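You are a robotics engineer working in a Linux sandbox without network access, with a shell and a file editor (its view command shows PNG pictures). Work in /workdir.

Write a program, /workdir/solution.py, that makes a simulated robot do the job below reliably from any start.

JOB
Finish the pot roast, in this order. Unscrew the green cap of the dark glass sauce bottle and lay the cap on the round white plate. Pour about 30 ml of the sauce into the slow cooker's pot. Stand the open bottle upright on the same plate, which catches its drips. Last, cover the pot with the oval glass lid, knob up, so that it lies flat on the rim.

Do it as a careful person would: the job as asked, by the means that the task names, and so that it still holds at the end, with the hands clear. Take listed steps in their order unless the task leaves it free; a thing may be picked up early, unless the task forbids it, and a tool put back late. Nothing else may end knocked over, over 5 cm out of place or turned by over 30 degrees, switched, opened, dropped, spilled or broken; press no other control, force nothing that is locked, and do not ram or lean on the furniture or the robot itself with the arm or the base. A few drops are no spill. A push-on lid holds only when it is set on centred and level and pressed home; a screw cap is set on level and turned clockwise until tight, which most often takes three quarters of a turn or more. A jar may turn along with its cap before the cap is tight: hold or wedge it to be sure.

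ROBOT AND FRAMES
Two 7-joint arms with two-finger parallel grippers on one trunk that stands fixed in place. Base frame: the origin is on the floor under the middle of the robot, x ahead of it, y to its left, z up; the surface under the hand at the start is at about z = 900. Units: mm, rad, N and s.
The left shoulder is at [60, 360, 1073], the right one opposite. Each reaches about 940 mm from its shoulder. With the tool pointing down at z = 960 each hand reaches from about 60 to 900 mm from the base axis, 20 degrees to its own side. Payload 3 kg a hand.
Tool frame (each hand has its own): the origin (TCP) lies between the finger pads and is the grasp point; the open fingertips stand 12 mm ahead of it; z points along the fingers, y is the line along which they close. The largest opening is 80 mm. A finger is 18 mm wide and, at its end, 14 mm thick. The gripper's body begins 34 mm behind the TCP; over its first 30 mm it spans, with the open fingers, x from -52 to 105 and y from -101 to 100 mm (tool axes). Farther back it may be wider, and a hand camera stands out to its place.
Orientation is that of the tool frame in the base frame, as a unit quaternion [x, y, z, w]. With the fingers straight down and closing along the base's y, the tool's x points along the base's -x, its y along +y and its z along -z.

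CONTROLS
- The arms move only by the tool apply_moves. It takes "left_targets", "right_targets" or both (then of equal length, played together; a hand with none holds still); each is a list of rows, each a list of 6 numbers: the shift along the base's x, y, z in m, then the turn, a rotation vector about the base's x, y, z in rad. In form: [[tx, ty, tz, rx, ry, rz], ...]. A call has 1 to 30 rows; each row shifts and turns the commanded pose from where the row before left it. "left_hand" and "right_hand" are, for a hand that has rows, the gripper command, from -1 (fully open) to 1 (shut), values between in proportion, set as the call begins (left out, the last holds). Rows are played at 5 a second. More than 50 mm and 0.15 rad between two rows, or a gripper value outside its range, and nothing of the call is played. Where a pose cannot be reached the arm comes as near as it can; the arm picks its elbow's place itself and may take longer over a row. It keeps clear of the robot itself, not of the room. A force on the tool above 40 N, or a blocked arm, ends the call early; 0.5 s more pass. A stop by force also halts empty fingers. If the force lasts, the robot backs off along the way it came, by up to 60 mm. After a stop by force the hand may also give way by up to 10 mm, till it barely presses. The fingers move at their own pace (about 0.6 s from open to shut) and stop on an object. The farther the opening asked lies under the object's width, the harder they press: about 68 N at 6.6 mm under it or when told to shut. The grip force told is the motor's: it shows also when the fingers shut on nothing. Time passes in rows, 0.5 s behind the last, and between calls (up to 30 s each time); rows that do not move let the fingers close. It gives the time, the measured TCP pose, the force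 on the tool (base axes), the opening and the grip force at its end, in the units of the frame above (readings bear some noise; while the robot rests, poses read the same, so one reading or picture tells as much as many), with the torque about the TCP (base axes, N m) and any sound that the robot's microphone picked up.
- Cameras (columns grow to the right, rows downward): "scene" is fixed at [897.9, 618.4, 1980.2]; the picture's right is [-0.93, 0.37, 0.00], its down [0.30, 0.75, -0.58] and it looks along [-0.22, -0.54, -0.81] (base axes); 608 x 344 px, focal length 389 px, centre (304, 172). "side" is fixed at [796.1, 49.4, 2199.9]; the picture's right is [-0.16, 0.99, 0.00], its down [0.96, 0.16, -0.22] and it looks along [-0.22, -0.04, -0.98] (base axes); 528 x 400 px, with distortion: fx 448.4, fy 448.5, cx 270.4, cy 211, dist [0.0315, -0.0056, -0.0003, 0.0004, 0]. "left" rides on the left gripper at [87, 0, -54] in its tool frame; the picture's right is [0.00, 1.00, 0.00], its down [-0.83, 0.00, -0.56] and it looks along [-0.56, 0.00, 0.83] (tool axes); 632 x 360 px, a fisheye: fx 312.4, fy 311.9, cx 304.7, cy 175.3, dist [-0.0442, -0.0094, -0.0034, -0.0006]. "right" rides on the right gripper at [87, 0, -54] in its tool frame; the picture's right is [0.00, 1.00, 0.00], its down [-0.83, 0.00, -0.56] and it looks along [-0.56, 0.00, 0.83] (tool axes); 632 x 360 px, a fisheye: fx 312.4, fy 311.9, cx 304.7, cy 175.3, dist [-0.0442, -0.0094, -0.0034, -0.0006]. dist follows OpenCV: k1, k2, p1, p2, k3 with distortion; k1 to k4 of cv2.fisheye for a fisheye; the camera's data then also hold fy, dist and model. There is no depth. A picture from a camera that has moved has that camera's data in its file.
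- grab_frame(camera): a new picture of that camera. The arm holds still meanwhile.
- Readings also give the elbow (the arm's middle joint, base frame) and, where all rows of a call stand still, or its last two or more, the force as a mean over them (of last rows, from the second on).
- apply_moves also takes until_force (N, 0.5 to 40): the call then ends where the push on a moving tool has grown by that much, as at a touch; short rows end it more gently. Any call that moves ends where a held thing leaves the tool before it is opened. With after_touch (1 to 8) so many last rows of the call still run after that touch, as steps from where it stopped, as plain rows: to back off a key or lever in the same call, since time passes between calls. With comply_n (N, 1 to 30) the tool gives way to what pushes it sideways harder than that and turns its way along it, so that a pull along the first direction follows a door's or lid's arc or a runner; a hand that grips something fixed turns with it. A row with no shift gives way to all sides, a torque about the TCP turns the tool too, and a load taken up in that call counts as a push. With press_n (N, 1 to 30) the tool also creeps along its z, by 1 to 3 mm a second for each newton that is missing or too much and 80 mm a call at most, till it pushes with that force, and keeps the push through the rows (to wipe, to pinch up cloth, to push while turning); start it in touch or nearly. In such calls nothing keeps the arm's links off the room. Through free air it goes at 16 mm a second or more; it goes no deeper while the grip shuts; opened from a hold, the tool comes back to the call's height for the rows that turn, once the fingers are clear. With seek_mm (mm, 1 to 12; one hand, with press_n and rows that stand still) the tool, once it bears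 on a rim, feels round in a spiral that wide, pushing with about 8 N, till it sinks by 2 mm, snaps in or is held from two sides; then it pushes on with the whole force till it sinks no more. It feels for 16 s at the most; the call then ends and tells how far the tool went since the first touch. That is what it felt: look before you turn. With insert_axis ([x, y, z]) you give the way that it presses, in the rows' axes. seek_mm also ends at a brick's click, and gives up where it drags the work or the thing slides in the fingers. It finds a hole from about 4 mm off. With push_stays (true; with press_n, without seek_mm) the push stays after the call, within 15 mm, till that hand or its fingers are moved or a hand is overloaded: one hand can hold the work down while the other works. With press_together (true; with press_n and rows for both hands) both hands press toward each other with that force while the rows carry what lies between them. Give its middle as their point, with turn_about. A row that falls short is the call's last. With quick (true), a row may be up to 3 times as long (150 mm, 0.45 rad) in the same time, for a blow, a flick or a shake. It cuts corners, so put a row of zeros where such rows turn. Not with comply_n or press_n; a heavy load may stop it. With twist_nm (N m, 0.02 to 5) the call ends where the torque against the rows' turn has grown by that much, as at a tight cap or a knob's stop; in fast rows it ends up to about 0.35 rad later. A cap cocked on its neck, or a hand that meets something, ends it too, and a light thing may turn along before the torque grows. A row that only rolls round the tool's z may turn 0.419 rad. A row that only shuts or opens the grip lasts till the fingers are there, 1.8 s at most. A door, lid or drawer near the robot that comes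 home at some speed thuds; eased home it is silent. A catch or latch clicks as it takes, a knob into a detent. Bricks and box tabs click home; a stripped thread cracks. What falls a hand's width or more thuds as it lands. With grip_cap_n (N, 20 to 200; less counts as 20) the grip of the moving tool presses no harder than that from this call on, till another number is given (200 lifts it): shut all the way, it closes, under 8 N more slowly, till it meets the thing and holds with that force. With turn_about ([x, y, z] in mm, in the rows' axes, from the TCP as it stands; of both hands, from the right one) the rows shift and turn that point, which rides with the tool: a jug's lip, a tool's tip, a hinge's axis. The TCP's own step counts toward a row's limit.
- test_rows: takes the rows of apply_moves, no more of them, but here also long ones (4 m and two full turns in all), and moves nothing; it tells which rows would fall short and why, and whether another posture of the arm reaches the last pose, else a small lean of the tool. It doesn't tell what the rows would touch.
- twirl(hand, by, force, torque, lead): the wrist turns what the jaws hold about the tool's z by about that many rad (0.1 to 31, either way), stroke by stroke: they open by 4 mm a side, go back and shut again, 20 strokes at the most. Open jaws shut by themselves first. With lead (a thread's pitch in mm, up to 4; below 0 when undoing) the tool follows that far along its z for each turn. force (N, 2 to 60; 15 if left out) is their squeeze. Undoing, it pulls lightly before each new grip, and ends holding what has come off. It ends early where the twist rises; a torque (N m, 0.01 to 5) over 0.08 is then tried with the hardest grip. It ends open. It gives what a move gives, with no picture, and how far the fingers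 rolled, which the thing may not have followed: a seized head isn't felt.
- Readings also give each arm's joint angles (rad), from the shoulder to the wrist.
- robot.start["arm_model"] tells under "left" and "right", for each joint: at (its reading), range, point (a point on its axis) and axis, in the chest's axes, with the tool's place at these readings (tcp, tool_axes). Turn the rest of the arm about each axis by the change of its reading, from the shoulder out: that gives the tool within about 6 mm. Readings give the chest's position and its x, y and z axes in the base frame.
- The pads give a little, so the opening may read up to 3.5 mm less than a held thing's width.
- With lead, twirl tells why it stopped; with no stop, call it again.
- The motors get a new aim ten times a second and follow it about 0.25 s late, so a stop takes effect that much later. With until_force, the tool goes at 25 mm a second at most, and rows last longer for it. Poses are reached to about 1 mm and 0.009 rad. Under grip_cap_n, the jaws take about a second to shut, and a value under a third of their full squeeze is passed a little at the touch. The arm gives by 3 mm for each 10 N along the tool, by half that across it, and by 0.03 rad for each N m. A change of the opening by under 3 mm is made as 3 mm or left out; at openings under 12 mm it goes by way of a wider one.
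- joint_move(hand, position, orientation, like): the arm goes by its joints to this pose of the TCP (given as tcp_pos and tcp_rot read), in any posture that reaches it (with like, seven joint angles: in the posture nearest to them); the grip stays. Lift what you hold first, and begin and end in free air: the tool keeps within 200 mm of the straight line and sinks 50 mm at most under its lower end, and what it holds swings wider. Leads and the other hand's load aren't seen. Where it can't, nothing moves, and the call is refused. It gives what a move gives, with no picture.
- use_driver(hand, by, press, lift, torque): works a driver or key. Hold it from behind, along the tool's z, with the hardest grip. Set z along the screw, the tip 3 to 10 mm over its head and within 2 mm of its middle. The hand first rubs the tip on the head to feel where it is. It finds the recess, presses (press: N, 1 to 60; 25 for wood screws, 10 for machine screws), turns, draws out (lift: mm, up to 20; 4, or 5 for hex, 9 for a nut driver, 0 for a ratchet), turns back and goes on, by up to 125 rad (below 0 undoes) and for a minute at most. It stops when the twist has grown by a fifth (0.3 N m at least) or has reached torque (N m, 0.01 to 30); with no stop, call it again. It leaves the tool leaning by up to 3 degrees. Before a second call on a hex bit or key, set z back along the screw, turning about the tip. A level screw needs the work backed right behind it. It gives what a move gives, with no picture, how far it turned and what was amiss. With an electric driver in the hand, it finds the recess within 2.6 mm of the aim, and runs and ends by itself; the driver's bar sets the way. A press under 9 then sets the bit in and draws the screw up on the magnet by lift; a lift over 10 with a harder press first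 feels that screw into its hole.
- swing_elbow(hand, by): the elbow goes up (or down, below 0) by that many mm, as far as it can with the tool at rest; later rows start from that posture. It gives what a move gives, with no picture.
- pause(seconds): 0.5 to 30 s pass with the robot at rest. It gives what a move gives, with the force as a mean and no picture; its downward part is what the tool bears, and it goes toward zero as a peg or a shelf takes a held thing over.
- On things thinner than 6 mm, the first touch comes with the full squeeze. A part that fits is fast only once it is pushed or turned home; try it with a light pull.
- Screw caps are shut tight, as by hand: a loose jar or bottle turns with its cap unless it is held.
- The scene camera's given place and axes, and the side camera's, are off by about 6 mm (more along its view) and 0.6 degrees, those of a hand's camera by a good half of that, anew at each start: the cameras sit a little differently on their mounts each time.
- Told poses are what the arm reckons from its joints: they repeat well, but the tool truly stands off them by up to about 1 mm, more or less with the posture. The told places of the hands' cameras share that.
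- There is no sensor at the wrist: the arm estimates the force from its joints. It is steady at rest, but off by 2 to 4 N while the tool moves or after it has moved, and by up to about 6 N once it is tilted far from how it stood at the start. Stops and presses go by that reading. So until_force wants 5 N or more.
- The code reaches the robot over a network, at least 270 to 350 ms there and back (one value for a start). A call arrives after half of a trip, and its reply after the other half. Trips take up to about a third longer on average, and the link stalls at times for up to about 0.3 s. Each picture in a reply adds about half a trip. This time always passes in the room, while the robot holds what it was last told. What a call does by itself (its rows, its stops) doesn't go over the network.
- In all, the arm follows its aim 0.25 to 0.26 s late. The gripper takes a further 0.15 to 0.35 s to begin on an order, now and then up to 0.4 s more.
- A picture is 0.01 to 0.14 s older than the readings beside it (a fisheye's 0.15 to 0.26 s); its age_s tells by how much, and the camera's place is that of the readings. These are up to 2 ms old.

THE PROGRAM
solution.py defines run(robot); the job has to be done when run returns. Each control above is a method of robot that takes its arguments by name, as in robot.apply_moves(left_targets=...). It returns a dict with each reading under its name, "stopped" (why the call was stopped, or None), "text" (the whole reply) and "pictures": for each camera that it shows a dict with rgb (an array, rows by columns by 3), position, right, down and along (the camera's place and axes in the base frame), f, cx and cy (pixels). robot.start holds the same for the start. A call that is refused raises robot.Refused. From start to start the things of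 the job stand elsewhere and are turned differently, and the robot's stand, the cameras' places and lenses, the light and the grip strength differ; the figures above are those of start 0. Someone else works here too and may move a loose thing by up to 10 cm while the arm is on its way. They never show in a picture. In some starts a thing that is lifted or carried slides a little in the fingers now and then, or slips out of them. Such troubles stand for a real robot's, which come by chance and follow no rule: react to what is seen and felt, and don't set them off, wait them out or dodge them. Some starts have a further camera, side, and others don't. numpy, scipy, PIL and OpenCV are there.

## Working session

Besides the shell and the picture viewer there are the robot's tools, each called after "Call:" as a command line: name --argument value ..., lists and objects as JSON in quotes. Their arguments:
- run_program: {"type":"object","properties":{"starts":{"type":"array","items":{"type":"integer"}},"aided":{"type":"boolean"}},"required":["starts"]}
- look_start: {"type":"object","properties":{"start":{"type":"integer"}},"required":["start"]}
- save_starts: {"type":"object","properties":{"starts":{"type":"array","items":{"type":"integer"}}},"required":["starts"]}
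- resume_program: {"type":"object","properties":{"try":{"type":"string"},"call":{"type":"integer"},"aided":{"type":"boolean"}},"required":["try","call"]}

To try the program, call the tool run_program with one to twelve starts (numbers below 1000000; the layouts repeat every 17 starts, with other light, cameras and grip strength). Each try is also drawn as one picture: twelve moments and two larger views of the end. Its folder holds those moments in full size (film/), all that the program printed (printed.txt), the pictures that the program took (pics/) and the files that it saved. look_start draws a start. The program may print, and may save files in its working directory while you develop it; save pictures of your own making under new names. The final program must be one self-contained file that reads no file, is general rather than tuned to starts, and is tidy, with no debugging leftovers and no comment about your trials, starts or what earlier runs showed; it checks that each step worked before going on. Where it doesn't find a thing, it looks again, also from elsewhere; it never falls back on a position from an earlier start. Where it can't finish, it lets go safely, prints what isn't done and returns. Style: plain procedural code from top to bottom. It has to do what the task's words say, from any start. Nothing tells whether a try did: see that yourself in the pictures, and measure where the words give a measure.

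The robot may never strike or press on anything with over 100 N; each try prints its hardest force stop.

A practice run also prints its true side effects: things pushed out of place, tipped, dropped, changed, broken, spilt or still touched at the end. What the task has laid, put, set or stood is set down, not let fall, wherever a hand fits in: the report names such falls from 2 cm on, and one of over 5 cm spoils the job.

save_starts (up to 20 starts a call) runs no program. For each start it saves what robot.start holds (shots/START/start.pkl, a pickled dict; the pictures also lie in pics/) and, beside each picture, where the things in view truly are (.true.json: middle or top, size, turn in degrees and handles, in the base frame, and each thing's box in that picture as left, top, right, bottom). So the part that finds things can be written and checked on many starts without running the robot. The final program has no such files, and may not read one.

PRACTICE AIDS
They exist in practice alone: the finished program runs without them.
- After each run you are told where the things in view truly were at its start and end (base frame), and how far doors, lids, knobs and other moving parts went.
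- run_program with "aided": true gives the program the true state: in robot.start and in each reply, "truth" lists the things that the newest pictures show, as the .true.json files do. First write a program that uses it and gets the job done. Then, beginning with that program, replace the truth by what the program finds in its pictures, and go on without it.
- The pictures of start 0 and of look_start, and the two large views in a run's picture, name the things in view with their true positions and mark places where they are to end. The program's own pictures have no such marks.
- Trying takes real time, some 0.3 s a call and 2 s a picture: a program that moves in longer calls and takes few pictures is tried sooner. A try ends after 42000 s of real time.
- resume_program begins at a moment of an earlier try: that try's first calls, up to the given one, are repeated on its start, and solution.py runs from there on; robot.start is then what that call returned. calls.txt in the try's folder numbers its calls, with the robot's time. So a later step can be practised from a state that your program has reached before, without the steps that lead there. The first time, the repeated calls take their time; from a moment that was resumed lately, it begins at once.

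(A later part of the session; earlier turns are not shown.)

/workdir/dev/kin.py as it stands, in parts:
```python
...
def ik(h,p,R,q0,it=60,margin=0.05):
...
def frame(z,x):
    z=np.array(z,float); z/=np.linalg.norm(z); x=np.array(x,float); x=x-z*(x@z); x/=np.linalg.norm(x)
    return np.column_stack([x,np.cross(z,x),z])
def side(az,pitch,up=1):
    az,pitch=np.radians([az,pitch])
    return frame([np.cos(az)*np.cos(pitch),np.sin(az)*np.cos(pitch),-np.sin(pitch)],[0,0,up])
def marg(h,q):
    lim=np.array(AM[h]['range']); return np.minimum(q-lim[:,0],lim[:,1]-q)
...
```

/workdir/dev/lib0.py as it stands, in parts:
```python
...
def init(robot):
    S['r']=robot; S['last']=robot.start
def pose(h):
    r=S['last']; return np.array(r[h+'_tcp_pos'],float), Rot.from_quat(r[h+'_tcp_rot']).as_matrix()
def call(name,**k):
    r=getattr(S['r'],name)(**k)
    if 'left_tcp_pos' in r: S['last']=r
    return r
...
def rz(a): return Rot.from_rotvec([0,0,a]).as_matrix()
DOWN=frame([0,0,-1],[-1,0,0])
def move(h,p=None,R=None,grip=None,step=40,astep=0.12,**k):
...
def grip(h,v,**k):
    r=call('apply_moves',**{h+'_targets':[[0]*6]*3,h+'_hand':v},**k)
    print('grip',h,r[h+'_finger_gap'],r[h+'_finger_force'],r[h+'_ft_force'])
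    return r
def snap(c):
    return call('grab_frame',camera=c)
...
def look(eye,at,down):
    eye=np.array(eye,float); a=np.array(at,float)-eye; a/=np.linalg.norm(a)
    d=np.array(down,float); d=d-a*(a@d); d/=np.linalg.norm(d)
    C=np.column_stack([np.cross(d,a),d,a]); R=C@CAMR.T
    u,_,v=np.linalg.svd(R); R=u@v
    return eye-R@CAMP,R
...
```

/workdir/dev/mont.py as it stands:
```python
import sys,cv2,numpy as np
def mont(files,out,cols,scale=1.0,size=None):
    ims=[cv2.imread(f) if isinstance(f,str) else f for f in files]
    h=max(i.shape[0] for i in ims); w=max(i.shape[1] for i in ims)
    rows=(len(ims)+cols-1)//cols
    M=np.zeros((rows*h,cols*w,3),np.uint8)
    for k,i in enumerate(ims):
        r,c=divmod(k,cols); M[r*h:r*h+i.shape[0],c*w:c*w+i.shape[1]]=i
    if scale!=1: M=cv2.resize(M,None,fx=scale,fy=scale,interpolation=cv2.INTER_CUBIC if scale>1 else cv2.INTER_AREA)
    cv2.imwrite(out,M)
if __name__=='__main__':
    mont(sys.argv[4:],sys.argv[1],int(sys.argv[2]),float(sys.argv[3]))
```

Call:
resume_program --try "005_start0" --call 9 --aided true

```text
start 0: the program ran to its end; ended at 74 s after 30 calls; force stops 0; side effects: browning is still touched; browning/cap is still touched; picture: runs/007_start0/film.png
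truly, at the start (base frame, mm): browning sauce bottle middle [507.0, 220.0, 963.0], turned -44.0 degrees; side plate middle [450.0, -194.0, 910.0], turned 1.0 degrees; slow cooker pot middle [800.0, 200.0, 1036.0], turned -90.0 degrees; glass lid middle [792.0, -246.0, 938.0], turned -2.0 degrees; pot rim top [800.0, 200.0, 1092.0], turned -90.0 degrees; bottle cap middle [507.0, 220.0, 1021.0], turned -44.0 degrees; onion piece middle [719.0, 204.0, 1066.0], turned -6.0 degrees; onion piece middle [724.0, 277.0, 1065.0], turned -162.0 degrees; onion piece middle [744.0, 182.0, 1066.0], turned -128.0 degrees; onion piece middle [758.0, 140.0, 1065.0], turned -114.0 degrees; heat dial middle [636.0, 245.0, 972.0], turned to -60.0 degrees (shut -60.0, open 60.0)
truly, at the end (base frame, mm): browning sauce bottle middle [430.0, 50.0, 994.0], turned -75.0 degrees; side plate middle [450.0, -194.0, 910.0], turned 1.0 degrees; slow cooker pot middle [800.0, 200.0, 1036.0], turned -90.0 degrees; glass lid middle [792.0, -246.0, 938.0], turned -2.0 degrees; pot rim top [800.0, 200.0, 1092.0], turned -90.0 degrees; bottle cap middle [430.0, 50.0, 1092.0], turned -147.0 degrees; clear key middle [645.0, 142.0, 963.0], slid to -0.0 (shut 0.0, open 2.0); timer key middle [645.0, 181.0, 963.0], slid to -0.0 (shut 0.0, open 2.0); heat dial middle [636.0, 245.0, 972.0], turned to -60.0 degrees (shut -60.0, open 60.0); onion piece middle [719.0, 204.0, 1066.0], turned -6.0 degrees; onion piece middle [744.0, 182.0, 1066.0], turned -128.0 degrees; onion piece middle [758.0, 140.0, 1065.0], turned -114.0 degrees; oval measuring spoon middle [756.0, -16.0, 904.0], turned -168.0 degrees; onion piece middle [724.0, 277.0, 1065.0], turned -162.0 degrees; onion piece middle [808.0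, 68.0, 1065.0], turned -150.0 degrees; slow cooker middle [794.0, 200.0, 991.0], turned -90.0 degrees
truly, parts that move: heat dial turns from -60 (shut) to 60 (open) degrees: -60 at the start, -60 to -60 on the way, -60 at the end; clear key slides from 0 (shut) to 2 (open) mm: -0 at the start, -0 to -0 on the way, -0 at the end; timer key slides from 0 (shut) to 2 (open) mm: -0 at the start, -0 to -0 on the way, -0 at the end
0 (26.7, 40.4, 24.2) 26.8 None [430.0, 49.3, 1056.3] [-0.2, 2.0, 0.4] [-0.15, -0.06, 0.03] [0.02, 0.12, 0.04] [([430.0, 50.0, 994.0], -74.0, 0), ([430.0, 49.0, 1053.0], -17.0, 0)]
1 (26.6, 38.5, 32.5) 35.0 None [430.3, 49.5, 1057.0] [0.7, 1.4, -0.5] [-0.18, -0.13, 0.08] [0.09, 0.16, 0.11] [([430.0, 50.0, 994.0], -74.0, 0), ([430.0, 50.0, 1054.0], 40.0, 0)]
2 (26.7, 38.4, 40.8) 43.3 None [430.1, 49.7, 1057.8] [1.2, 0.0, 1.0] [0.0, 0.06, 0.0] [-0.01, 0.11, 0.01] [([430.0, 50.0, 994.0], -74.0, 0), ([430.0, 50.0, 1054.0], 98.0, 0)]
   pull -7.2 6.7 1.900000000000091 1.7999999999999545
    [([430.0, 50.0, 996.0], -75.0, 0), ([430.0, 50.0, 1056.0], 98.0, 0)]
3 (26.9, 38.5, 53.3) 55.7 None [430.4, 49.3, 1058.6] [-0.6, 0.0, 1.0] [-0.02, -0.05, 0.17] [-0.05, 0.15, 0.06] [([430.0, 50.0, 994.0], -74.0, 0), ([430.0, 50.0, 1055.0], 155.0, 0)]
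   pull -7.7 6.7 1.7000000000000455 2.0
4 (26.9, 38.6, 65.0) 67.4 None [429.8, 50.0, 1059.3] [-0.6, 0.3, 0.2] [-0.08, -0.08, 0.02] [-0.04, 0.16, 0.21] [([430.0, 50.0, 994.0], -75.0, 0), ([430.0, 50.0, 1056.0], -147.0, 0)]
   pull -0.4 0.6 3.900000000000091 0.0
    [([430.0, 50.0, 994.0], -75.0, 0), ([430.0, 50.0, 1059.0], -147.0, 0)]
None [-0.1, 1.7, -0.4] 26.9
[([430.0, 50.0, 994.0], -75.0, 0), ([430.0, 50.0, 1092.0], -147.0, 0)]
```

```bash
cd /workdir; R=$(ls -d runs/* | tail -1); head -c 2500 $R/printed.txt; ls $R/pics | grep png | tr '\n' ' '; tail -4 $R/calls.txt
```

```text
0 (26.7, 40.4, 24.2) 26.8 None [430.0, 49.3, 1056.3] [-0.2, 2.0, 0.4] [-0.15, -0.06, 0.03] [0.02, 0.12, 0.04] [([430.0, 50.0, 994.0], -74.0, 0), ([430.0, 49.0, 1053.0], -17.0, 0)]
1 (26.6, 38.5, 32.5) 35.0 None [430.3, 49.5, 1057.0] [0.7, 1.4, -0.5] [-0.18, -0.13, 0.08] [0.09, 0.16, 0.11] [([430.0, 50.0, 994.0], -74.0, 0), ([430.0, 50.0, 1054.0], 40.0, 0)]
2 (26.7, 38.4, 40.8) 43.3 None [430.1, 49.7, 1057.8] [1.2, 0.0, 1.0] [0.0, 0.06, 0.0] [-0.01, 0.11, 0.01] [([430.0, 50.0, 994.0], -74.0, 0), ([430.0, 50.0, 1054.0], 98.0, 0)]
   pull -7.2 6.7 1.900000000000091 1.7999999999999545
    [([430.0, 50.0, 996.0], -75.0, 0), ([430.0, 50.0, 1056.0], 98.0, 0)]
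3 (26.9, 38.5, 53.3) 55.7 None [430.4, 49.3, 1058.6] [-0.6, 0.0, 1.0] [-0.02, -0.05, 0.17] [-0.05, 0.15, 0.06] [([430.0, 50.0, 994.0], -74.0, 0), ([430.0, 50.0, 1055.0], 155.0, 0)]
   pull -7.7 6.7 1.7000000000000455 2.0
4 (26.9, 38.6, 65.0) 67.4 None [429.8, 50.0, 1059.3] [-0.6, 0.3, 0.2] [-0.08, -0.08, 0.02] [-0.04, 0.16, 0.21] [([430.0, 50.0, 994.0], -75.0, 0), ([430.0, 50.0, 1056.0], -147.0, 0)]
   pull -0.4 0.6 3.900000000000091 0.0
    [([430.0, 50.0, 994.0], -75.0, 0), ([430.0, 50.0, 1059.0], -147.0, 0)]
None [-0.1, 1.7, -0.4] 26.9
[([430.0, 50.0, 994.0], -75.0, 0), ([430.0, 50.0, 1092.0], -147.0, 0)]
031_left.png 048_left.png 049_left.png 051_left.png 052_right.png 36 70.4 s grab_frame
37 73.0 s apply_moves
38 73.3 s grab_frame
39 73.8 s grab_frame
```

```bash
cd /workdir
cat > /tmp/t.py <<'E'
import sys; sys.path.insert(0,'/workdir/dev')
from kin import *
np.set_printoptions(precision=2,suppress=True,linewidth=160)
for pot in ([800,200],[800,100],[700,100],[700,200]):
  for az in (-90,-105,-120,-135):
    q=np.array([-0.168, 0.058, 0.471, 2.616, 1.829, 1.408, 0.45]); out=[]
    for th in (25,40,55,70,85,100,115):
        R=side(az,th,1) if th<90 else frame([np.cos(np.radians(az))*np.cos(np.radians(th)),np.sin(np.radians(az))*np.cos(np.radians(th)),-np.sin(np.radians(th))],[np.cos(np.radians(az)),np.sin(np.radians(az)),0])
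        lip=np.array([pot[0]-30,pot[1]-20,1130+max(0,85-th)*1.5])
        p=lip-R@[58,0,11]
        q,ok=ik('left',p,R,q,it=200)
        out.append(f"{th}:{'ok' if ok else 'NO'} {marg('left',q).min():.2f}/{marg('left',q).argmin()+1}")
    print(pot,az,out,q)
E
python3 /tmp/t.py
```

```text
[800, 200] -90 ['25:ok 0.73/7', '40:ok 0.64/7', '55:ok 0.55/7', '70:ok 0.45/7', '85:ok 0.36/7', '100:ok 0.29/7', '115:ok 0.29/7'] [ 0.35  0.8  -0.11  0.66 -0.35  1.8   1.79]
[800, 200] -105 ['25:ok 0.65/4', '40:ok 0.57/4', '55:ok 0.58/4', '70:ok 0.67/7', '85:ok 0.64/7', '100:ok 0.58/7', '115:ok 0.52/7'] [ 0.43  0.68 -0.24  0.9  -0.28  1.57  1.55]
[800, 200] -120 ['25:NO 0.20/4', '40:NO 0.20/4', '55:NO 0.20/4', '70:NO 0.20/4', '85:NO 0.32/4', '100:NO 0.06/4', '115:NO 0.06/4'] [ 0.22  1.13  1.18  0.16 -1.57  1.88  1.28]
[800, 200] -135 ['25:NO 0.22/4', '40:NO 0.22/4', '55:NO 0.22/4', '70:NO 0.22/4', '85:NO 0.22/4', '100:NO 0.22/4', '115:NO 0.22/4'] [ 0.11  1.12  1.29  0.32 -1.57  1.8   1.11]
[800, 100] -90 ['25:ok 0.67/7', '40:ok 0.54/7', '55:ok 0.42/7', '70:ok 0.31/7', '85:ok 0.22/7', '100:NO 0.15/4', '115:NO 0.15/4'] [ 0.52  1.06 -0.57  0.25  0.08  1.99  1.78]
[800, 100] -105 ['25:ok 0.60/7', '40:ok 0.56/7', '55:ok 0.38/4', '70:NO 0.36/4', '85:NO 0.31/4', '100:NO 0.31/4', '115:NO 0.31/4'] [ 0.58  0.99 -0.59  0.42  0.05  1.8   1.55]
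[800, 100] -120 ['25:NO 0.13/4', '40:NO 0.13/4', '55:NO 0.13/4', '70:NO 0.13/4', '85:NO 0.13/4', '100:NO 0.13/4', '115:NO 0.45/4'] [ 0.62  0.92 -0.56  0.56  0.02  1.63  1.33]
[800, 100] -135 ['25:NO 0.16/4', '40:NO 0.16/4', '55:NO 0.16/4', '70:NO 0.16/4', '85:NO 0.16/4', '100:NO 0.16/4', '115:ok 0.08/4'] [ 0.47  1.1  -0.34  0.18 -0.09  1.69  1.11]
[700, 100] -90 ['25:ok 0.82/7', '40:ok 0.66/7', '55:ok 0.49/7', '70:ok 0.31/7', '85:ok 0.15/7', '100:ok 0.08/7', '115:ok 0.09/7'] [ 0.7   0.47 -0.3   1.21 -0.27  1.66  1.99]
[700, 100] -105 ['25:ok 0.83/7', '40:ok 0.75/7', '55:ok 0.66/7', '70:ok 0.55/7', '85:ok 0.42/7', '100:ok 0.30/7', '115:ok 0.21/7'] [ 0.36  0.41  0.17  1.3  -0.49  1.56  1.86]
[700, 100] -120 ['25:ok 0.81/7', '40:ok 0.82/7', '55:ok 0.81/7', '70:ok 0.77/7', '85:ok 0.69/7', '100:ok 0.58/7', '115:ok 0.46/7'] [ 0.41  0.36  0.08  1.39 -0.47  1.4   1.62]
[700, 100] -135 ['25:NO 0.21/4', '40:NO 0.21/4', '55:ok 0.21/4', '70:NO 0.21/4', '85:NO 0.21/4', '100:NO 0.21/4', '115:NO 0.21/4'] [ 0.3   1.07  1.28  0.32 -1.57  1.99  1.27]
[700, 200] -90 ['25:ok 0.88/7', '40:ok 0.77/7', '55:ok 0.64/7', '70:ok 0.49/7', '85:ok 0.32/7', '100:ok 0.18/7', '115:ok 0.08/7'] [ 0.1   0.3   0.29  1.45 -0.49  1.58  2.  ]
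[700, 200] -105 ['25:ok 0.90/7', '40:ok 0.86/7', '55:ok 0.80/7', '70:ok 0.71/7', '85:ok 0.59/7', '100:ok 0.45/7', '115:ok 0.32/7'] [ 0.18  0.25  0.18  1.53 -0.48  1.43  1.76]
[700, 200] -120 ['25:ok 0.89/7', '40:ok 0.93/7', '55:ok 0.94/7', '70:ok 0.92/7', '85:ok 0.84/7', '100:ok 0.72/7', '115:ok 0.56/7'] [ 0.24  0.22  0.1   1.6  -0.47  1.27  1.52]
[700, 200] -135 ['25:NO 0.30/4', '40:NO 0.46/4', '55:ok 0.73/4', '70:ok 0.90/7', '85:ok 0.87/7', '100:ok 0.80/7', '115:ok 0.69/7'] [-0.46  0.29  0.89  1.64 -0.67  1.21  1.39]
```

```bash
cd /workdir; cat >> dev/lib0.py <<'E'
def tilted(az,th):
    a,t=np.radians([az,th]); h=np.array([np.cos(a),np.sin(a),0]); u=np.array([0,0,1.])
    return frame(h*np.cos(t)-u*np.sin(t),h*np.sin(t)+u*np.cos(t))
def tr(r):
    return [(t['centre'],t['yaw'],t['tilt']) for t in r['truth'] if 'bottle' in t['name']]
E
cat > solution.py <<'E'
import sys; sys.path.insert(0,'/workdir/dev')
from lib0 import *
def run(robot):
    init(robot)
    call('pause',seconds=0.5)
    pl=np.array([450,-194,909.]); pot=np.array([800,200,1092.])
    R=rz(np.radians(45))@DOWN
    move('right',[430,-20,1130],R)
    move('right',[pl[0],pl[1]-35,1000],R)
    move('right',[pl[0],pl[1]-35,935],R)
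    move('right',[pl[0],pl[1]-35,912],R,step=3,until_force=6)
    grip('right',0)
    move('right',[pl[0],pl[1]-35,1050],R); print(tr(snap('right')))
    move('right',[450,-200,1250],DOWN)
    az=-100
    move('left',[450,150,1230],tilted(az,0))
    lip=np.array([pot[0]-55,pot[1]-20,1210])
    R=tilted(az,25); move('left',lip-R@[58,0,11],R,step=25)
    lip[2]=1150
    R=tilted(az,45); move('left',lip-R@[58,0,11],R,step=25)
    snap('left')
    p,Rr=look([lip[0]-140,lip[1]-130,1210],lip-[0,0,30],[0.5,0.5,-1]); 
    print(p,Rr)
    move('right',p+[-50,-50,60],Rr); move('right',p,Rr); snap('right'); snap('scene')
E
```

```text
(no output)
```

Call:
resume_program --try "007_start0" --call 39 --aided true

```text
start 0: the program ran to its end; ended at 107 s after 17 calls; force stops 0; side effects: browning tipped; browning is still touched; picture: runs/008_start0/film.png
truly, at the start (base frame, mm): browning sauce bottle middle [507.0, 220.0, 963.0], turned -44.0 degrees; side plate middle [450.0, -194.0, 910.0], turned 1.0 degrees; slow cooker pot middle [800.0, 200.0, 1036.0], turned -90.0 degrees; glass lid middle [792.0, -246.0, 938.0], turned -2.0 degrees; pot rim top [800.0, 200.0, 1092.0], turned -90.0 degrees; bottle cap middle [507.0, 220.0, 1021.0], turned -44.0 degrees; onion piece middle [719.0, 204.0, 1066.0], turned -6.0 degrees; onion piece middle [724.0, 277.0, 1065.0], turned -162.0 degrees; onion piece middle [744.0, 182.0, 1066.0], turned -128.0 degrees; onion piece middle [758.0, 140.0, 1065.0], turned -114.0 degrees; heat dial middle [636.0, 245.0, 972.0], turned to -60.0 degrees (shut -60.0, open 60.0)
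truly, at the end (base frame, mm): browning sauce bottle middle [753.0, 232.0, 1127.0], turned -77.0 degrees; side plate middle [450.0, -194.0, 910.0], turned 1.0 degrees; slow cooker pot middle [800.0, 200.0, 1036.0], turned -90.0 degrees; glass lid middle [792.0, -246.0, 938.0], turned -2.0 degrees; pot rim top [800.0, 200.0, 1092.0], turned -90.0 degrees; onion piece middle [719.0, 204.0, 1065.0], turned -6.0 degrees; onion piece middle [745.0, 181.0, 1066.0], turned -129.0 degrees; onion piece middle [723.0, 278.0, 1065.0], turned -161.0 degrees; garlic bit middle [813.0, 271.0, 1071.0], turned -157.0 degrees; onion piece middle [731.0, 298.0, 1066.0], turned -35.0 degrees; onion piece middle [703.0, 166.0, 1064.0], turned -69.0 degrees; onion piece middle [725.0, 152.0, 1065.0], turned -117.0 degrees; onion piece middle [758.0, 139.0, 1065.0], turned -115.0 degrees; onion piece middle [777.0, 137.0, 1065.0], turned -121.0 degrees; beef roast middle [801.0, 234.0, 1031.0], turned -95.0 degrees; garlic bit middle [736.0, 131.0, 1067.0], turned -47.0 degrees
truly, parts that move: heat dial turns from -60 (shut) to 60 (open) degrees: -60 at the start, -60 to -60 on the way, -60 at the end; clear key slides from 0 (shut) to 2 (open) mm: -0 at the start, -0 to -0 on the way, -0 at the end; timer key slides from 0 (shut) to 2 (open) mm: -0 at the start, -0 to -0 on the way, -0 at the end
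t=78.5 right at [ 430.   -20.8 1129.4] err [ 0.  -0.8 -0.6] rot 0.002 F [-0.5, 1.3, 1.3] T [-0.14, -0.07, -0.01] gap 26.9 q [0.489, -0.182, 0.237, 2.117, 0.047, 1.201, -0.084]
t=80.8 right at [ 450.  -228.6 1000.1] err [0.  0.4 0.1] rot 0.004 F [0.6, 1.0, -0.2] T [-0.19, 0.02, 0.0] gap 26.9 q [0.325, -0.314, 0.0, 2.608, 0.0, 0.846, -0.459]
t=82.1 right at [ 449.8 -229.4  935.4] err [-0.2 -0.4  0.4] rot 0.006 F [-0.7, -0.4, 1.0] T [0.05, -0.09, 0.05] gap 26.9 q [0.323, -0.175, 0.0, 2.667, 0.0, 0.653, -0.468]
STOP stopped in row 8 (right hand): the force on the tool changed by as much as was asked; the commanded pose now lies on the row's line, as far along as the tool got
t=84.6 right at [ 450.6 -228.3  918.7] err [0.6 0.7 6.7] rot 0.007 F [0.1, -0.1, 1.1] T [0.01, 0.11, 0.07] gap 26.9 q [0.321, -0.131, 0.005, 2.677, -0.007, 0.595, -0.449]
grip right 39.8 0.1 [0.0, -0.1, 1.6]
t=88.2 right at [ 448.9 -229.2 1049.7] err [-1.1 -0.2 -0.3] rot 0.007 F [0.0, 1.5, -0.5] T [-0.19, 0.07, 0.0] gap 39.8 q [0.321, -0.394, 0.003, 2.541, 0.003, 0.991, -0.469]
[([430.0, 50.0, 994.0], -75.0, 0), ([451.0, -228.0, 914.0], 139.0, 0)]
t=91.0 right at [ 450.8 -200.  1250.5] err [0.8 0.  0.5] rot 0.004 F [0.2, 0.5, 0.7] T [-0.06, -0.09, 0.02] gap 39.8 q [0.197, -0.426, 0.15, 2.044, 0.061, 1.518, 0.333]
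t=93.2 left at [ 449.9  150.4 1230.2] err [-0.1  0.4  0.2] rot 0.002 F [-2.2, -0.1, -0.5] T [-0.02, 0.12, -0.17] gap 45.3 q [-0.278, -0.332, 0.227, 2.421, 1.51, 1.812, 1.028]
t=97.1 left at [ 752.4  213.2 1162.6] err [ 1.4 -0.8  0.5] rot 0.002 F [-1.5, 1.1, -0.9] T [-0.06, -0.06, 0.04] gap 45.3 q [-0.227, 0.621, 0.251, 1.206, 0.96, 1.611, 1.286]
t=98.5 left at [ 752.   227.  1129.9] err [-1.5 -1.  13.1] rot 0.021 F [-7.9, -1.0, 26.9] T [0.29, 0.03, 0.2] gap 45.3 q [-0.113, 0.56, 0.152, 1.239, 0.679, 1.501, 1.311]
[ 652.80549538   96.85170873 1132.51095561] [[-0.09002593  0.66628253  0.74024518]
 [-0.13250141 -0.74466871  0.65414974]
 [ 0.98708597 -0.03919309  0.15532287]]
t=104.4 right at [ 598.3   37.5 1194.9] err [-4.5 -9.4  2.4] rot 0.089 F [0.7, 1.4, -3.4] T [0.39, -0.4, 0.0] gap 39.8 q [0.401, 0.007, 0.204, 2.131, 2.859, 0.723, 0.216]
t=106.2 right at [ 605.9   44.1 1186.9] err [-46.9 -52.8  54.4] rot 0.085 F [0.6, 2.8, -3.4] T [0.48, -0.37, -0.1] gap 39.8 q [0.403, 0.045, 0.206, 2.105, 2.862, 0.73, 0.209]
```

```bash
cd /workdir; R=$(ls -d runs/* | tail -1); ls $R/pics | grep png | tr '\n' ' '; tail -2 $R/calls.txt; python3 dev/mont.py /tmp/v/a.png 2 1 $(ls $R/pics/*.png | tail -4)
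```

```text
053_right.png 064_right.png 071_left.png 075_right.png 076_scene.png 55 106.6 s grab_frame
56 107.1 s grab_frame
```

View /tmp/v/a.png

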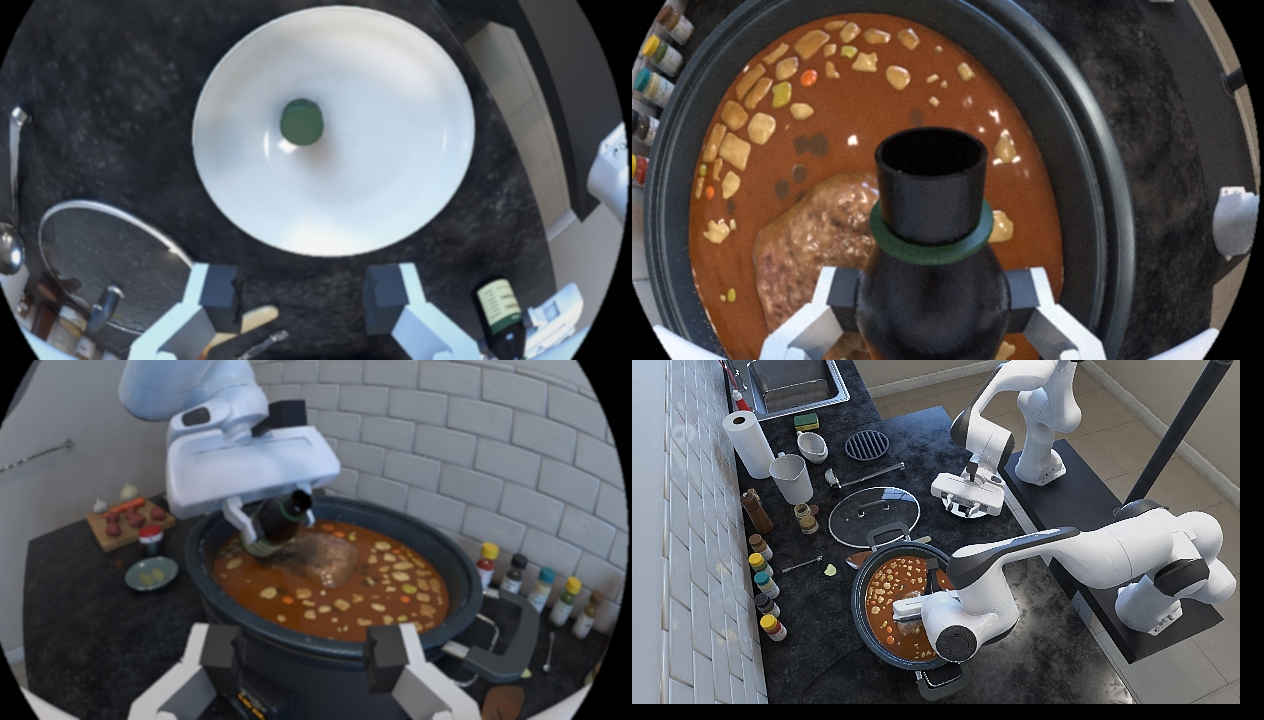

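```bash
cd /workdir
tail -18 runs/008_start0/calls.txt | tr '\n' ';'
```

```text
39 73.8 s grab_frame;40 75.4 s pause;41 78.5 s apply_moves;42 80.8 s apply_moves;43 82.1 s apply_moves;44 84.6 s apply_moves;45 86.5 s apply_moves;46 88.2 s apply_moves;47 88.5 s grab_frame;48 91.0 s apply_moves;49 93.2 s apply_moves;50 97.1 s apply_moves;51 98.5 s apply_moves;52 98.8 s grab_frame;53 104.4 s apply_moves;54 106.2 s apply_moves;55 106.6 s grab_frame;56 107.1 s grab_frame;
```

```bash
cd /workdir; cat > solution.py <<'E'
import sys; sys.path.insert(0,'/workdir/dev')
from lib0 import *
def run(robot):
    init(robot)
    pot=np.array([800,200,1092.]); az=-100
    def at(th):
        lip=np.array([pot[0]-55,pot[1]-30,1120+max(126*np.cos(np.radians(th)),25)])
        R=tilted(az,th); return lip-R@[58,0,11],R
    move('left',*at(35),step=25); move('left',*at(48),step=25)
    for th in range(50,96,3):
        r=move('left',*at(th),step=25)
        r=snap('left'); print(th,tr(r))
    move('left',*at(40),step=25); snap('left'); snap('scene')
E
```

```text
(no output)
```

Call:
resume_program --try "008_start0" --call 50 --aided true

```text
start 0: the program ran to its end; ended at 129 s after 37 calls; force stops 0; side effects: browning tipped; browning is still touched; picture: runs/009_start0/film.png
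truly, at the start (base frame, mm): browning sauce bottle middle [507.0, 220.0, 963.0], turned -44.0 degrees; side plate middle [450.0, -194.0, 910.0], turned 1.0 degrees; slow cooker pot middle [800.0, 200.0, 1036.0], turned -90.0 degrees; glass lid middle [792.0, -246.0, 938.0], turned -2.0 degrees; pot rim top [800.0, 200.0, 1092.0], turned -90.0 degrees; bottle cap middle [507.0, 220.0, 1021.0], turned -44.0 degrees; onion piece middle [719.0, 204.0, 1066.0], turned -6.0 degrees; onion piece middle [724.0, 277.0, 1065.0], turned -162.0 degrees; onion piece middle [744.0, 182.0, 1066.0], turned -128.0 degrees; onion piece middle [758.0, 140.0, 1065.0], turned -114.0 degrees; heat dial middle [636.0, 245.0, 972.0], turned to -60.0 degrees (shut -60.0, open 60.0)
truly, at the end (base frame, mm): browning sauce bottle middle [754.0, 219.0, 1176.0], turned -80.0 degrees; side plate middle [450.0, -194.0, 910.0], turned 1.0 degrees; slow cooker pot middle [800.0, 200.0, 1036.0], turned -90.0 degrees; glass lid middle [792.0, -246.0, 938.0], turned -2.0 degrees; pot rim top [800.0, 200.0, 1092.0], turned -90.0 degrees; onion piece middle [745.0, 184.0, 1068.0], turned -116.0 degrees; onion piece middle [719.0, 204.0, 1067.0], turned -7.0 degrees; garlic bit middle [812.0, 257.0, 1073.0], turned -153.0 degrees; onion piece middle [704.0, 165.0, 1067.0], turned -68.0 degrees; onion piece middle [763.0, 144.0, 1067.0], turned 13.0 degrees; onion piece middle [724.0, 277.0, 1066.0], turned -162.0 degrees; onion piece middle [781.0, 135.0, 1067.0], turned -115.0 degrees; onion piece middle [731.0, 299.0, 1068.0], turned -31.0 degrees; onion piece middle [810.0, 144.0, 1066.0], turned -152.0 degrees; onion piece middle [796.0, 118.0, 1066.0], turned -67.0 degrees; onion piece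 middle [781.0, 111.0, 1066.0], turned -81.0 degrees
truly, parts that move: heat dial turns from -60 (shut) to 60 (open) degrees: -60 at the start, -60 to -60 on the way, -60 at the end; clear key slides from 0 (shut) to 2 (open) mm: -0 at the start, -0 to -0 on the way, -0 at the end; timer key slides from 0 (shut) to 2 (open) mm: -0 at the start, -0 to -0 on the way, -0 at the end
58.4] err [-0.4 -0.  -0.3] rot 0.009 F [-0.4, 0.1, -2.8] T [-0.29, -0.08, 0.0] gap 45.3 q [0.016, 0.55, 0.08, 1.103, 0.398, 1.541, 1.459]
65 [([756.0, 231.0, 1156.0], -68.0, 65)]
t=110.2 left at [ 755.6  227.2 1155.3] err [ 0.5  0.2 -0.4] rot 0.006 F [-2.0, 0.8, -2.2] T [-0.27, -0.31, 0.11] gap 45.3 q [0.038, 0.538, 0.066, 1.122, 0.349, 1.513, 1.464]
68 [([756.0, 232.0, 1155.0], -63.0, 68)]
t=111.9 left at [ 754.3  227.2 1152.7] err [-0.8 -0.3  0.2] rot 0.006 F [0.0, 0.5, -2.2] T [-0.17, -0.02, 0.03] gap 45.3 q [0.063, 0.529, 0.052, 1.136, 0.304, 1.499, 1.484]
71 [([756.0, 232.0, 1152.0], -59.0, 71)]
t=113.5 left at [ 755.5  228.1 1149. ] err [ 0.3  0.2 -0.3] rot 0.002 F [-1.1, 2.0, -1.7] T [-0.32, -0.1, 0.13] gap 45.3 q [0.082, 0.536, 0.042, 1.126, 0.258, 1.503, 1.491]
74 [([757.0, 233.0, 1149.0], -55.0, 74)]
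t=115.3 left at [ 755.4  227.2 1146.7] err [ 0.2 -0.9  0.7] rot 0.006 F [-1.0, 1.6, -1.5] T [-0.31, -0.08, 0.15] gap 45.3 q [0.105, 0.531, 0.03, 1.136, 0.216, 1.489, 1.511]
77 [([757.0, 233.0, 1146.0], -49.0, 77)]
t=116.8 left at [ 755.8  228.9 1144.9] err [ 0.5  0.8 -0.9] rot 0.006 F [-0.3, 1.1, -1.6] T [-0.23, -0.1, 0.13] gap 45.3 q [0.129, 0.531, 0.016, 1.134, 0.162, 1.487, 1.52]
80 [([757.0, 234.0, 1146.0], -42.0, 80)]
t=118.5 left at [ 754.6  228.2 1148.6] err [-0.6  0.2 -0.2] rot 0.009 F [-0.7, -0.3, -2.8] T [-0.13, -0.14, -0.07] gap 45.3 q [0.15, 0.515, 0.005, 1.148, 0.122, 1.475, 1.536]
83 [([756.0, 233.0, 1150.0], -34.0, 83)]
t=120.2 left at [ 755.8  227.4 1152.5] err [ 0.6 -0.3  0.6] rot 0.008 F [-1.7, -0.3, -2.2] T [-0.14, -0.17, 0.06] gap 45.3 q [0.173, 0.538, -0.007, 1.1, 0.077, 1.511, 1.562]
86 [([757.0, 233.0, 1153.0], -25.0, 86)]
t=121.7 left at [ 754.7  227.1 1155.4] err [-0.4 -0.2  0.4] rot 0.005 F [-1.0, 0.4, -3.1] T [-0.12, -0.15, 0.15] gap 45.3 q [0.199, 0.531, -0.021, 1.101, 0.024, 1.511, 1.573]
89 [([756.0, 232.0, 1156.0], -14.0, 89)]
t=123.4 left at [ 755.   227.1 1157.9] err [ 0.   0.4 -0.1] rot 0.006 F [-0.7, -0.7, -2.8] T [-0.07, -0.15, 0.05] gap 45.3 q [0.22, 0.536, -0.033, 1.089, -0.017, 1.52, 1.595]
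92 [([756.0, 232.0, 1159.0], -3.0, 92)]
t=124.9 left at [ 754.8  226.  1161.1] err [-0.1  0.   0.1] rot 0.004 F [-1.6, -1.0, -2.7] T [-0.04, -0.13, 0.01] gap 45.3 q [0.243, 0.538, -0.044, 1.079, -0.061, 1.527, 1.602]
95 [([756.0, 231.0, 1162.0], 7.0, 95)]
t=127.9 left at [ 753.3  214.8 1179.6] err [ 0.4 -0.2  0.4] rot 0.004 F [-1.0, 0.4, -2.0] T [-0.21, 0.04, -0.16] gap 45.3 q [-0.138, 0.586, 0.185, 1.117, 0.757, 1.6, 1.381]
```

```bash
cd /workdir; R=$(ls -d runs/* | tail -1); python3 - $R <<'E'
import sys,glob,cv2; sys.path.insert(0,'dev')
from mont import mont
fs=sorted(glob.glob(sys.argv[1]+'/pics/*left.png'))[-17:]
ims=[]
for k,f in enumerate(fs):
    i=cv2.imread(f)[:260,170:430].copy(); cv2.putText(i,str(50+3*k),(5,20),0,0.7,(255,255,255),2); ims.append(i)
mont(ims,'/tmp/v/a.png',6)
E
```

```text
(no output)
```

View /tmp/v/a.png

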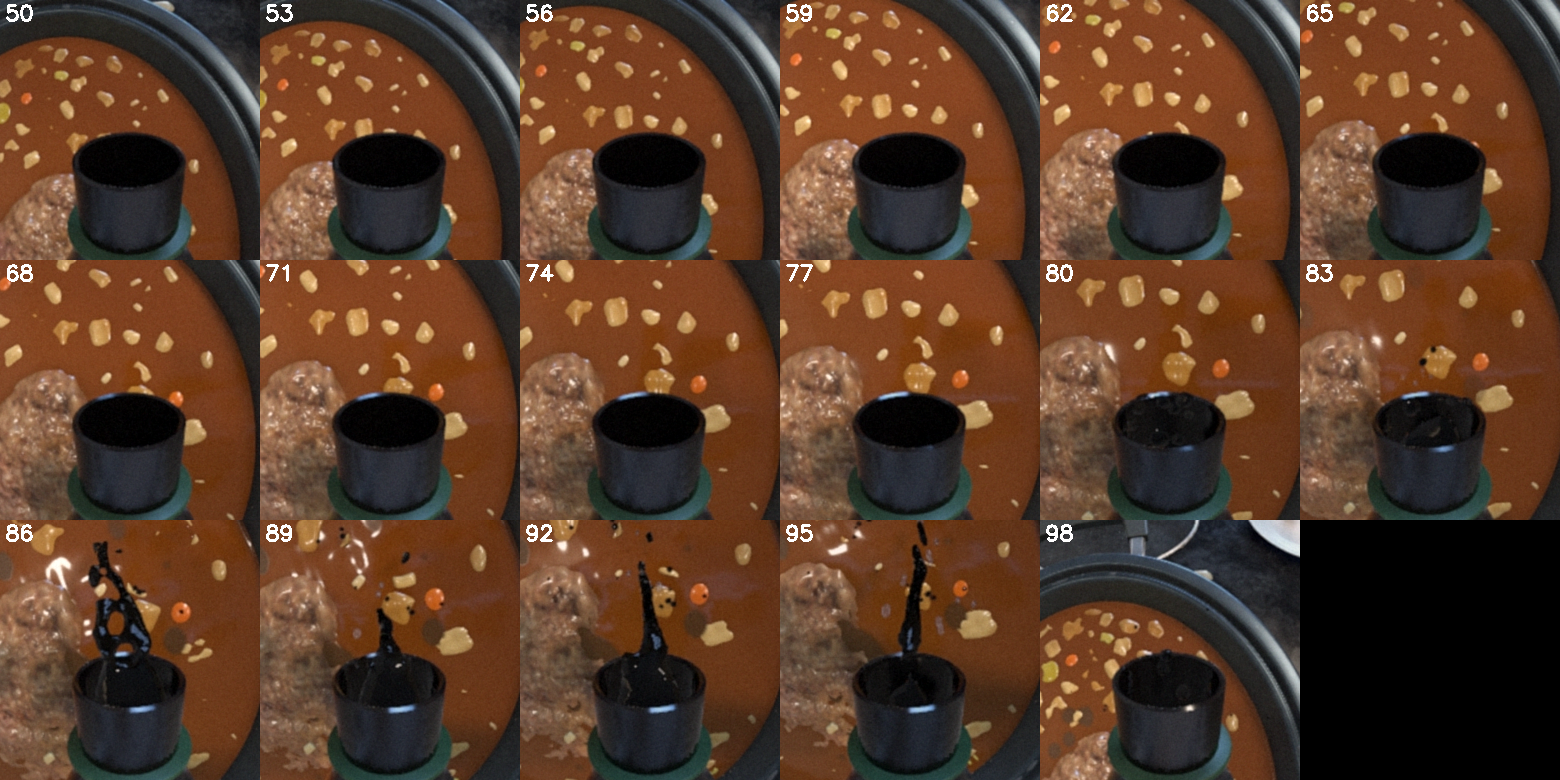

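```bash
cd /workdir
cat > solution.py <<'E'
import sys; sys.path.insert(0,'/workdir/dev')
from lib0 import *
def run(robot):
    init(robot)
    az=-100
    def at(th):
        lip=np.array([450,60,960+max(126*np.cos(np.radians(th)),25)])
        R=tilted(az,th); return lip-R@[58,0,11],R
    move('left',[470,120,1200],step=45)
    move('left',*at(60),step=40)
    move('left',*at(125),step=25,astep=0.06)
    call('pause',seconds=6); snap('left'); snap('scene')
    move('left',*at(60),step=25)
E
```

```text
(no output)
```

Call:
resume_program --try "008_start0" --call 50 --aided true

```text
start 0: the program ran to its end; ended at 117 s after 7 calls; force stops 0; side effects: browning tipped; spilled 85 ml or g; browning is still touched; something was spilt; picture: runs/010_start0/film.png
truly, at the start (base frame, mm): browning sauce bottle middle [507.0, 220.0, 963.0], turned -44.0 degrees; side plate middle [450.0, -194.0, 910.0], turned 1.0 degrees; slow cooker pot middle [800.0, 200.0, 1036.0], turned -90.0 degrees; glass lid middle [792.0, -246.0, 938.0], turned -2.0 degrees; pot rim top [800.0, 200.0, 1092.0], turned -90.0 degrees; bottle cap middle [507.0, 220.0, 1021.0], turned -44.0 degrees; onion piece middle [719.0, 204.0, 1066.0], turned -6.0 degrees; onion piece middle [724.0, 277.0, 1065.0], turned -162.0 degrees; onion piece middle [744.0, 182.0, 1066.0], turned -128.0 degrees; onion piece middle [758.0, 140.0, 1065.0], turned -114.0 degrees; heat dial middle [636.0, 245.0, 972.0], turned to -60.0 degrees (shut -60.0, open 60.0)
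truly, at the end (base frame, mm): browning sauce bottle middle [461.0, 119.0, 1002.0], turned -70.0 degrees; side plate middle [450.0, -194.0, 910.0], turned 1.0 degrees; slow cooker pot middle [800.0, 200.0, 1036.0], turned -90.0 degrees; glass lid middle [792.0, -246.0, 938.0], turned -2.0 degrees; pot rim top [800.0, 200.0, 1092.0], turned -90.0 degrees; clear key middle [645.0, 142.0, 963.0], slid to -0.0 (shut 0.0, open 2.0); timer key middle [645.0, 181.0, 963.0], slid to -0.0 (shut 0.0, open 2.0); heat dial middle [636.0, 245.0, 972.0], turned to -60.0 degrees (shut -60.0, open 60.0); onion piece middle [719.0, 204.0, 1066.0], turned -6.0 degrees; onion piece middle [744.0, 182.0, 1066.0], turned -128.0 degrees; onion piece middle [758.0, 140.0, 1065.0], turned -114.0 degrees; onion piece middle [724.0, 277.0, 1065.0], turned -162.0 degrees; bottle cap middle [451.0, -228.0, 914.0], turned 139.0 degrees; oval measuring spoon middle [756.0, -16.0, 904.0], turned -168.0 degrees; slow cooker middle [794.0, 200.0, 991.0], turned -90.0 degrees; onion piece middle [808.0, 68.0, 1065.0], turned -150.0 degrees
truly, parts that move: heat dial turns from -60 (shut) to 60 (open) degrees: -60 at the start, -60 to -60 on the way, -60 at the end; clear key slides from 0 (shut) to 2 (open) mm: -0 at the start, -0 to -0 on the way, -0 at the end; timer key slides from 0 (shut) to 2 (open) mm: -0 at the start, -0 to -0 on the way, -0 at the end
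t=99.4 left at [ 469.8  121.1 1199.5] err [-0.2  1.1 -0.5] rot 0.000 F [-5.0, 0.4, -1.9] T [-0.14, -0.14, 0.17] gap 45.3 q [-0.192, -0.332, 0.295, 2.302, 1.225, 1.508, 1.147]
t=101.6 left at [ 460.3  114.7 1003.2] err [ 0.6 -0.2 -0.3] rot 0.002 F [-0.1, 0.1, -0.8] T [0.01, 0.07, -0.01] gap 45.3 q [-0.164, -0.202, 0.571, 2.489, 0.843, 0.887, 1.227]
t=106.3 left at [ 455.9  101.3 1028.3] err [-1.3  0.7  1. ] rot 0.012 F [-2.1, 0.6, 0.0] T [-0.21, 0.04, -0.01] gap 45.3 q [-0.881, -0.438, 1.55, 2.19, -0.112, 1.232, 2.059]
t=117.1 left at [ 459.6  114.4 1003.9] err [-0.1 -0.5  0.4] rot 0.009 F [-1.3, 1.2, 0.1] T [-0.19, -0.16, 0.17] gap 45.3 q [-0.421, -0.253, 0.819, 2.484, 0.916, 0.937, 1.18]
```

```bash
cd /workdir; R=$(ls -d runs/* | tail -1); python3 dev/mont.py /tmp/v/a.png 2 1 $(ls $R/pics/*.png | tail -2)
```

```text
(no output)
```

View /tmp/v/a.png

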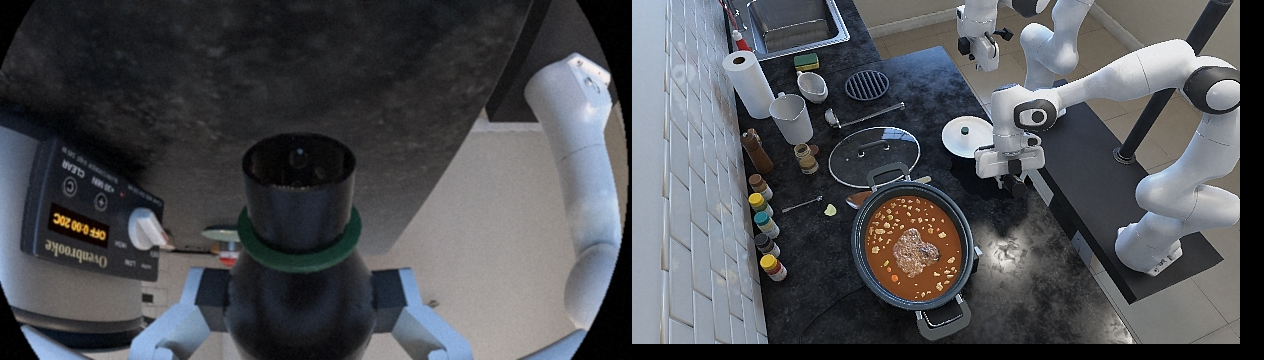

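```bash
cd /workdir
cat >> dev/lib0.py <<'E'
AIM={}
def aim(h):
    if h not in AIM: AIM[h]=pose(h)
    return AIM[h]
def go(h,p,R,step=40,astep=0.12,hold=0,**k):
    p0,R0=aim(h); p=np.array(p,float)
    d=p-p0; w=Rot.from_matrix(R@R0.T).as_rotvec()
    n=int(max(1,np.ceil(np.linalg.norm(d)/step),np.ceil(np.linalg.norm(w)/astep)))
    rows=[list(d/n/1000)+list(w/n)]*n+[[0]*6]*hold
    AIM[h]=(p,R)
    while rows:
        r=call('apply_moves',**{h+'_targets':rows[:30]},**k); rows=rows[30:]
        if r['stopped']: print('STOP',r['stopped']); AIM[h]=pose(h); break
    return r
def tilt_now():
    return np.degrees(np.arccos(pose('left')[1][2,0]))
E
cat > solution.py <<'E'
import sys; sys.path.insert(0,'/workdir/dev')
from lib0 import *
def dark(r):
    im=r['pictures']['left']['rgb'].astype(int)
    return int((im[20:128,250:350,0]<50).sum())
def run(robot):
    init(robot)
    pot=np.array([800,200,1092.]); az=-100
    def at(th):
        lip=np.array([pot[0]-55,pot[1]-40,1115+max(126*np.cos(np.radians(th)),25)])
        R=tilted(az,th); return lip-R@[58,0,11],R
    go('left',*at(45),step=25); go('left',*at(72),astep=0.06); go('left',*at(77),astep=0.02,hold=3)
    th=77; on=None
    while th<90:
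        th+=0.5; r=go('left',*at(th)); t=r['t']; m=tilt_now()
        d=dark(snap('left')); print(th,round(m,2),t,d)
        if d>60: break
    for k in range(3): print('hold',dark(snap('left')))
    r=go('left',*at(th+5),astep=0.015); print(r['t'],tilt_now())
    for k in range(8):
        print('hold',dark(snap('left'))); r=call('pause',seconds=0.5); print(r['t'],tilt_now())
    go('left',*at(55),astep=0.1); snap('left')
    def at(th):
        lip=np.array([450,60,960+max(126*np.cos(np.radians(th)),25)])
        R=tilted(az,th); return lip-R@[58,0,11],R
    go('left',[470,120,1200],aim('left')[1],step=45)
    go('left',*at(75),step=40)
    go('left',*at(125),step=25,astep=0.1)
    call('pause',seconds=4)
E
```

```text
(no output)
```

Call:
resume_program --try "008_start0" --call 50

```text
start 0: the program ran to its end; ended at 153 s after 49 calls; force stops 0; side effects: browning tipped; spilled 57 ml or g; browning is still touched; something was spilt; picture: runs/011_start0/film.png
truly, at the start (base frame, mm): browning sauce bottle middle [507.0, 220.0, 963.0], turned -44.0 degrees; side plate middle [450.0, -194.0, 910.0], turned 1.0 degrees; slow cooker pot middle [800.0, 200.0, 1036.0], turned -90.0 degrees; glass lid middle [792.0, -246.0, 938.0], turned -2.0 degrees; pot rim top [800.0, 200.0, 1092.0], turned -90.0 degrees; bottle cap middle [507.0, 220.0, 1021.0], turned -44.0 degrees; onion piece middle [719.0, 204.0, 1066.0], turned -6.0 degrees; onion piece middle [724.0, 277.0, 1065.0], turned -162.0 degrees; onion piece middle [744.0, 182.0, 1066.0], turned -128.0 degrees; onion piece middle [758.0, 140.0, 1065.0], turned -114.0 degrees; heat dial middle [636.0, 245.0, 972.0], turned to -60.0 degrees (shut -60.0, open 60.0)
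truly, at the end (base frame, mm): browning sauce bottle middle [459.0, 105.0, 1031.0], turned 54.0 degrees; side plate middle [450.0, -194.0, 910.0], turned 1.0 degrees; slow cooker pot middle [800.0, 200.0, 1036.0], turned -90.0 degrees; glass lid middle [792.0, -246.0, 938.0], turned -2.0 degrees; pot rim top [800.0, 200.0, 1092.0], turned -90.0 degrees; clear key middle [645.0, 142.0, 963.0], slid to -0.0 (shut 0.0, open 2.0); heat dial middle [636.0, 245.0, 972.0], turned to -60.0 degrees (shut -60.0, open 60.0); onion piece middle [703.0, 153.0, 1066.0], turned -130.0 degrees; onion piece middle [703.0, 169.0, 1066.0], turned -78.0 degrees; onion piece middle [715.0, 114.0, 1066.0], turned -67.0 degrees; onion piece middle [719.0, 204.0, 1066.0], turned -6.0 degrees; onion piece middle [743.0, 85.0, 1067.0], turned -67.0 degrees; onion piece middle [754.0, 110.0, 1066.0], turned -55.0 degrees; onion piece middle [745.0, 181.0, 1067.0], turned -121.0 degrees; onion piece middle [763.0, 78.0, 1066.0], turned -43.0 degrees; onion piece middle [762.0, 140.0, 1066.0], turned 62.0 degrees
truly, parts that move: heat dial turns from -60 (shut) to 60 (open) degrees: -60 at the start, -60 to -60 on the way, -60 at the end; clear key slides from 0 (shut) to 2 (open) mm: -0 at the start, -0 to -0 on the way, -0 at the end; timer key slides from 0 (shut) to 2 (open) mm: -0 at the start, -0 to -0 on the way, -0 at the end
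77.5 77.15 104.6 0
78.0 77.57 106.2 0
78.5 78.45 107.7 0
79.0 78.78 109.3 0
79.5 79.32 111.0 0
80.0 79.82 112.7 0
80.5 80.15 114.4 0
81.0 80.82 115.9 4
81.5 81.32 117.5 12
82.0 81.85 119.1 77
hold 45
hold 85
hold 113
123.4 86.684648877857
hold 774
125.2 86.684648877857
hold 150
127.2 86.684648877857
hold 23
129.0 86.684648877857
hold 15
130.9 86.684648877857
hold 15
132.7 86.684648877857
hold 18
134.6 86.684648877857
hold 37
136.6 86.684648877857
hold 52
138.5 86.684648877857
```

```bash
cd /workdir; R=$(ls -d runs/* | tail -1); cat > dev/strip.py <<'E'
import sys,glob,cv2; sys.path.insert(0,'/workdir/dev')
from mont import mont
fs=sorted(glob.glob(sys.argv[1]+'/pics/*left.png'))[int(sys.argv[2]):int(sys.argv[3]) or None]
ims=[]
for k,f in enumerate(fs):
    i=cv2.imread(f)[:210,220:380].copy(); cv2.putText(i,f[-12:-9],(3,14),0,0.5,(255,255,255),1); ims.append(i)
mont(ims,'/tmp/v/a.png',9)
E
python3 dev/strip.py $R -27 0
```

```text
(no output)
```

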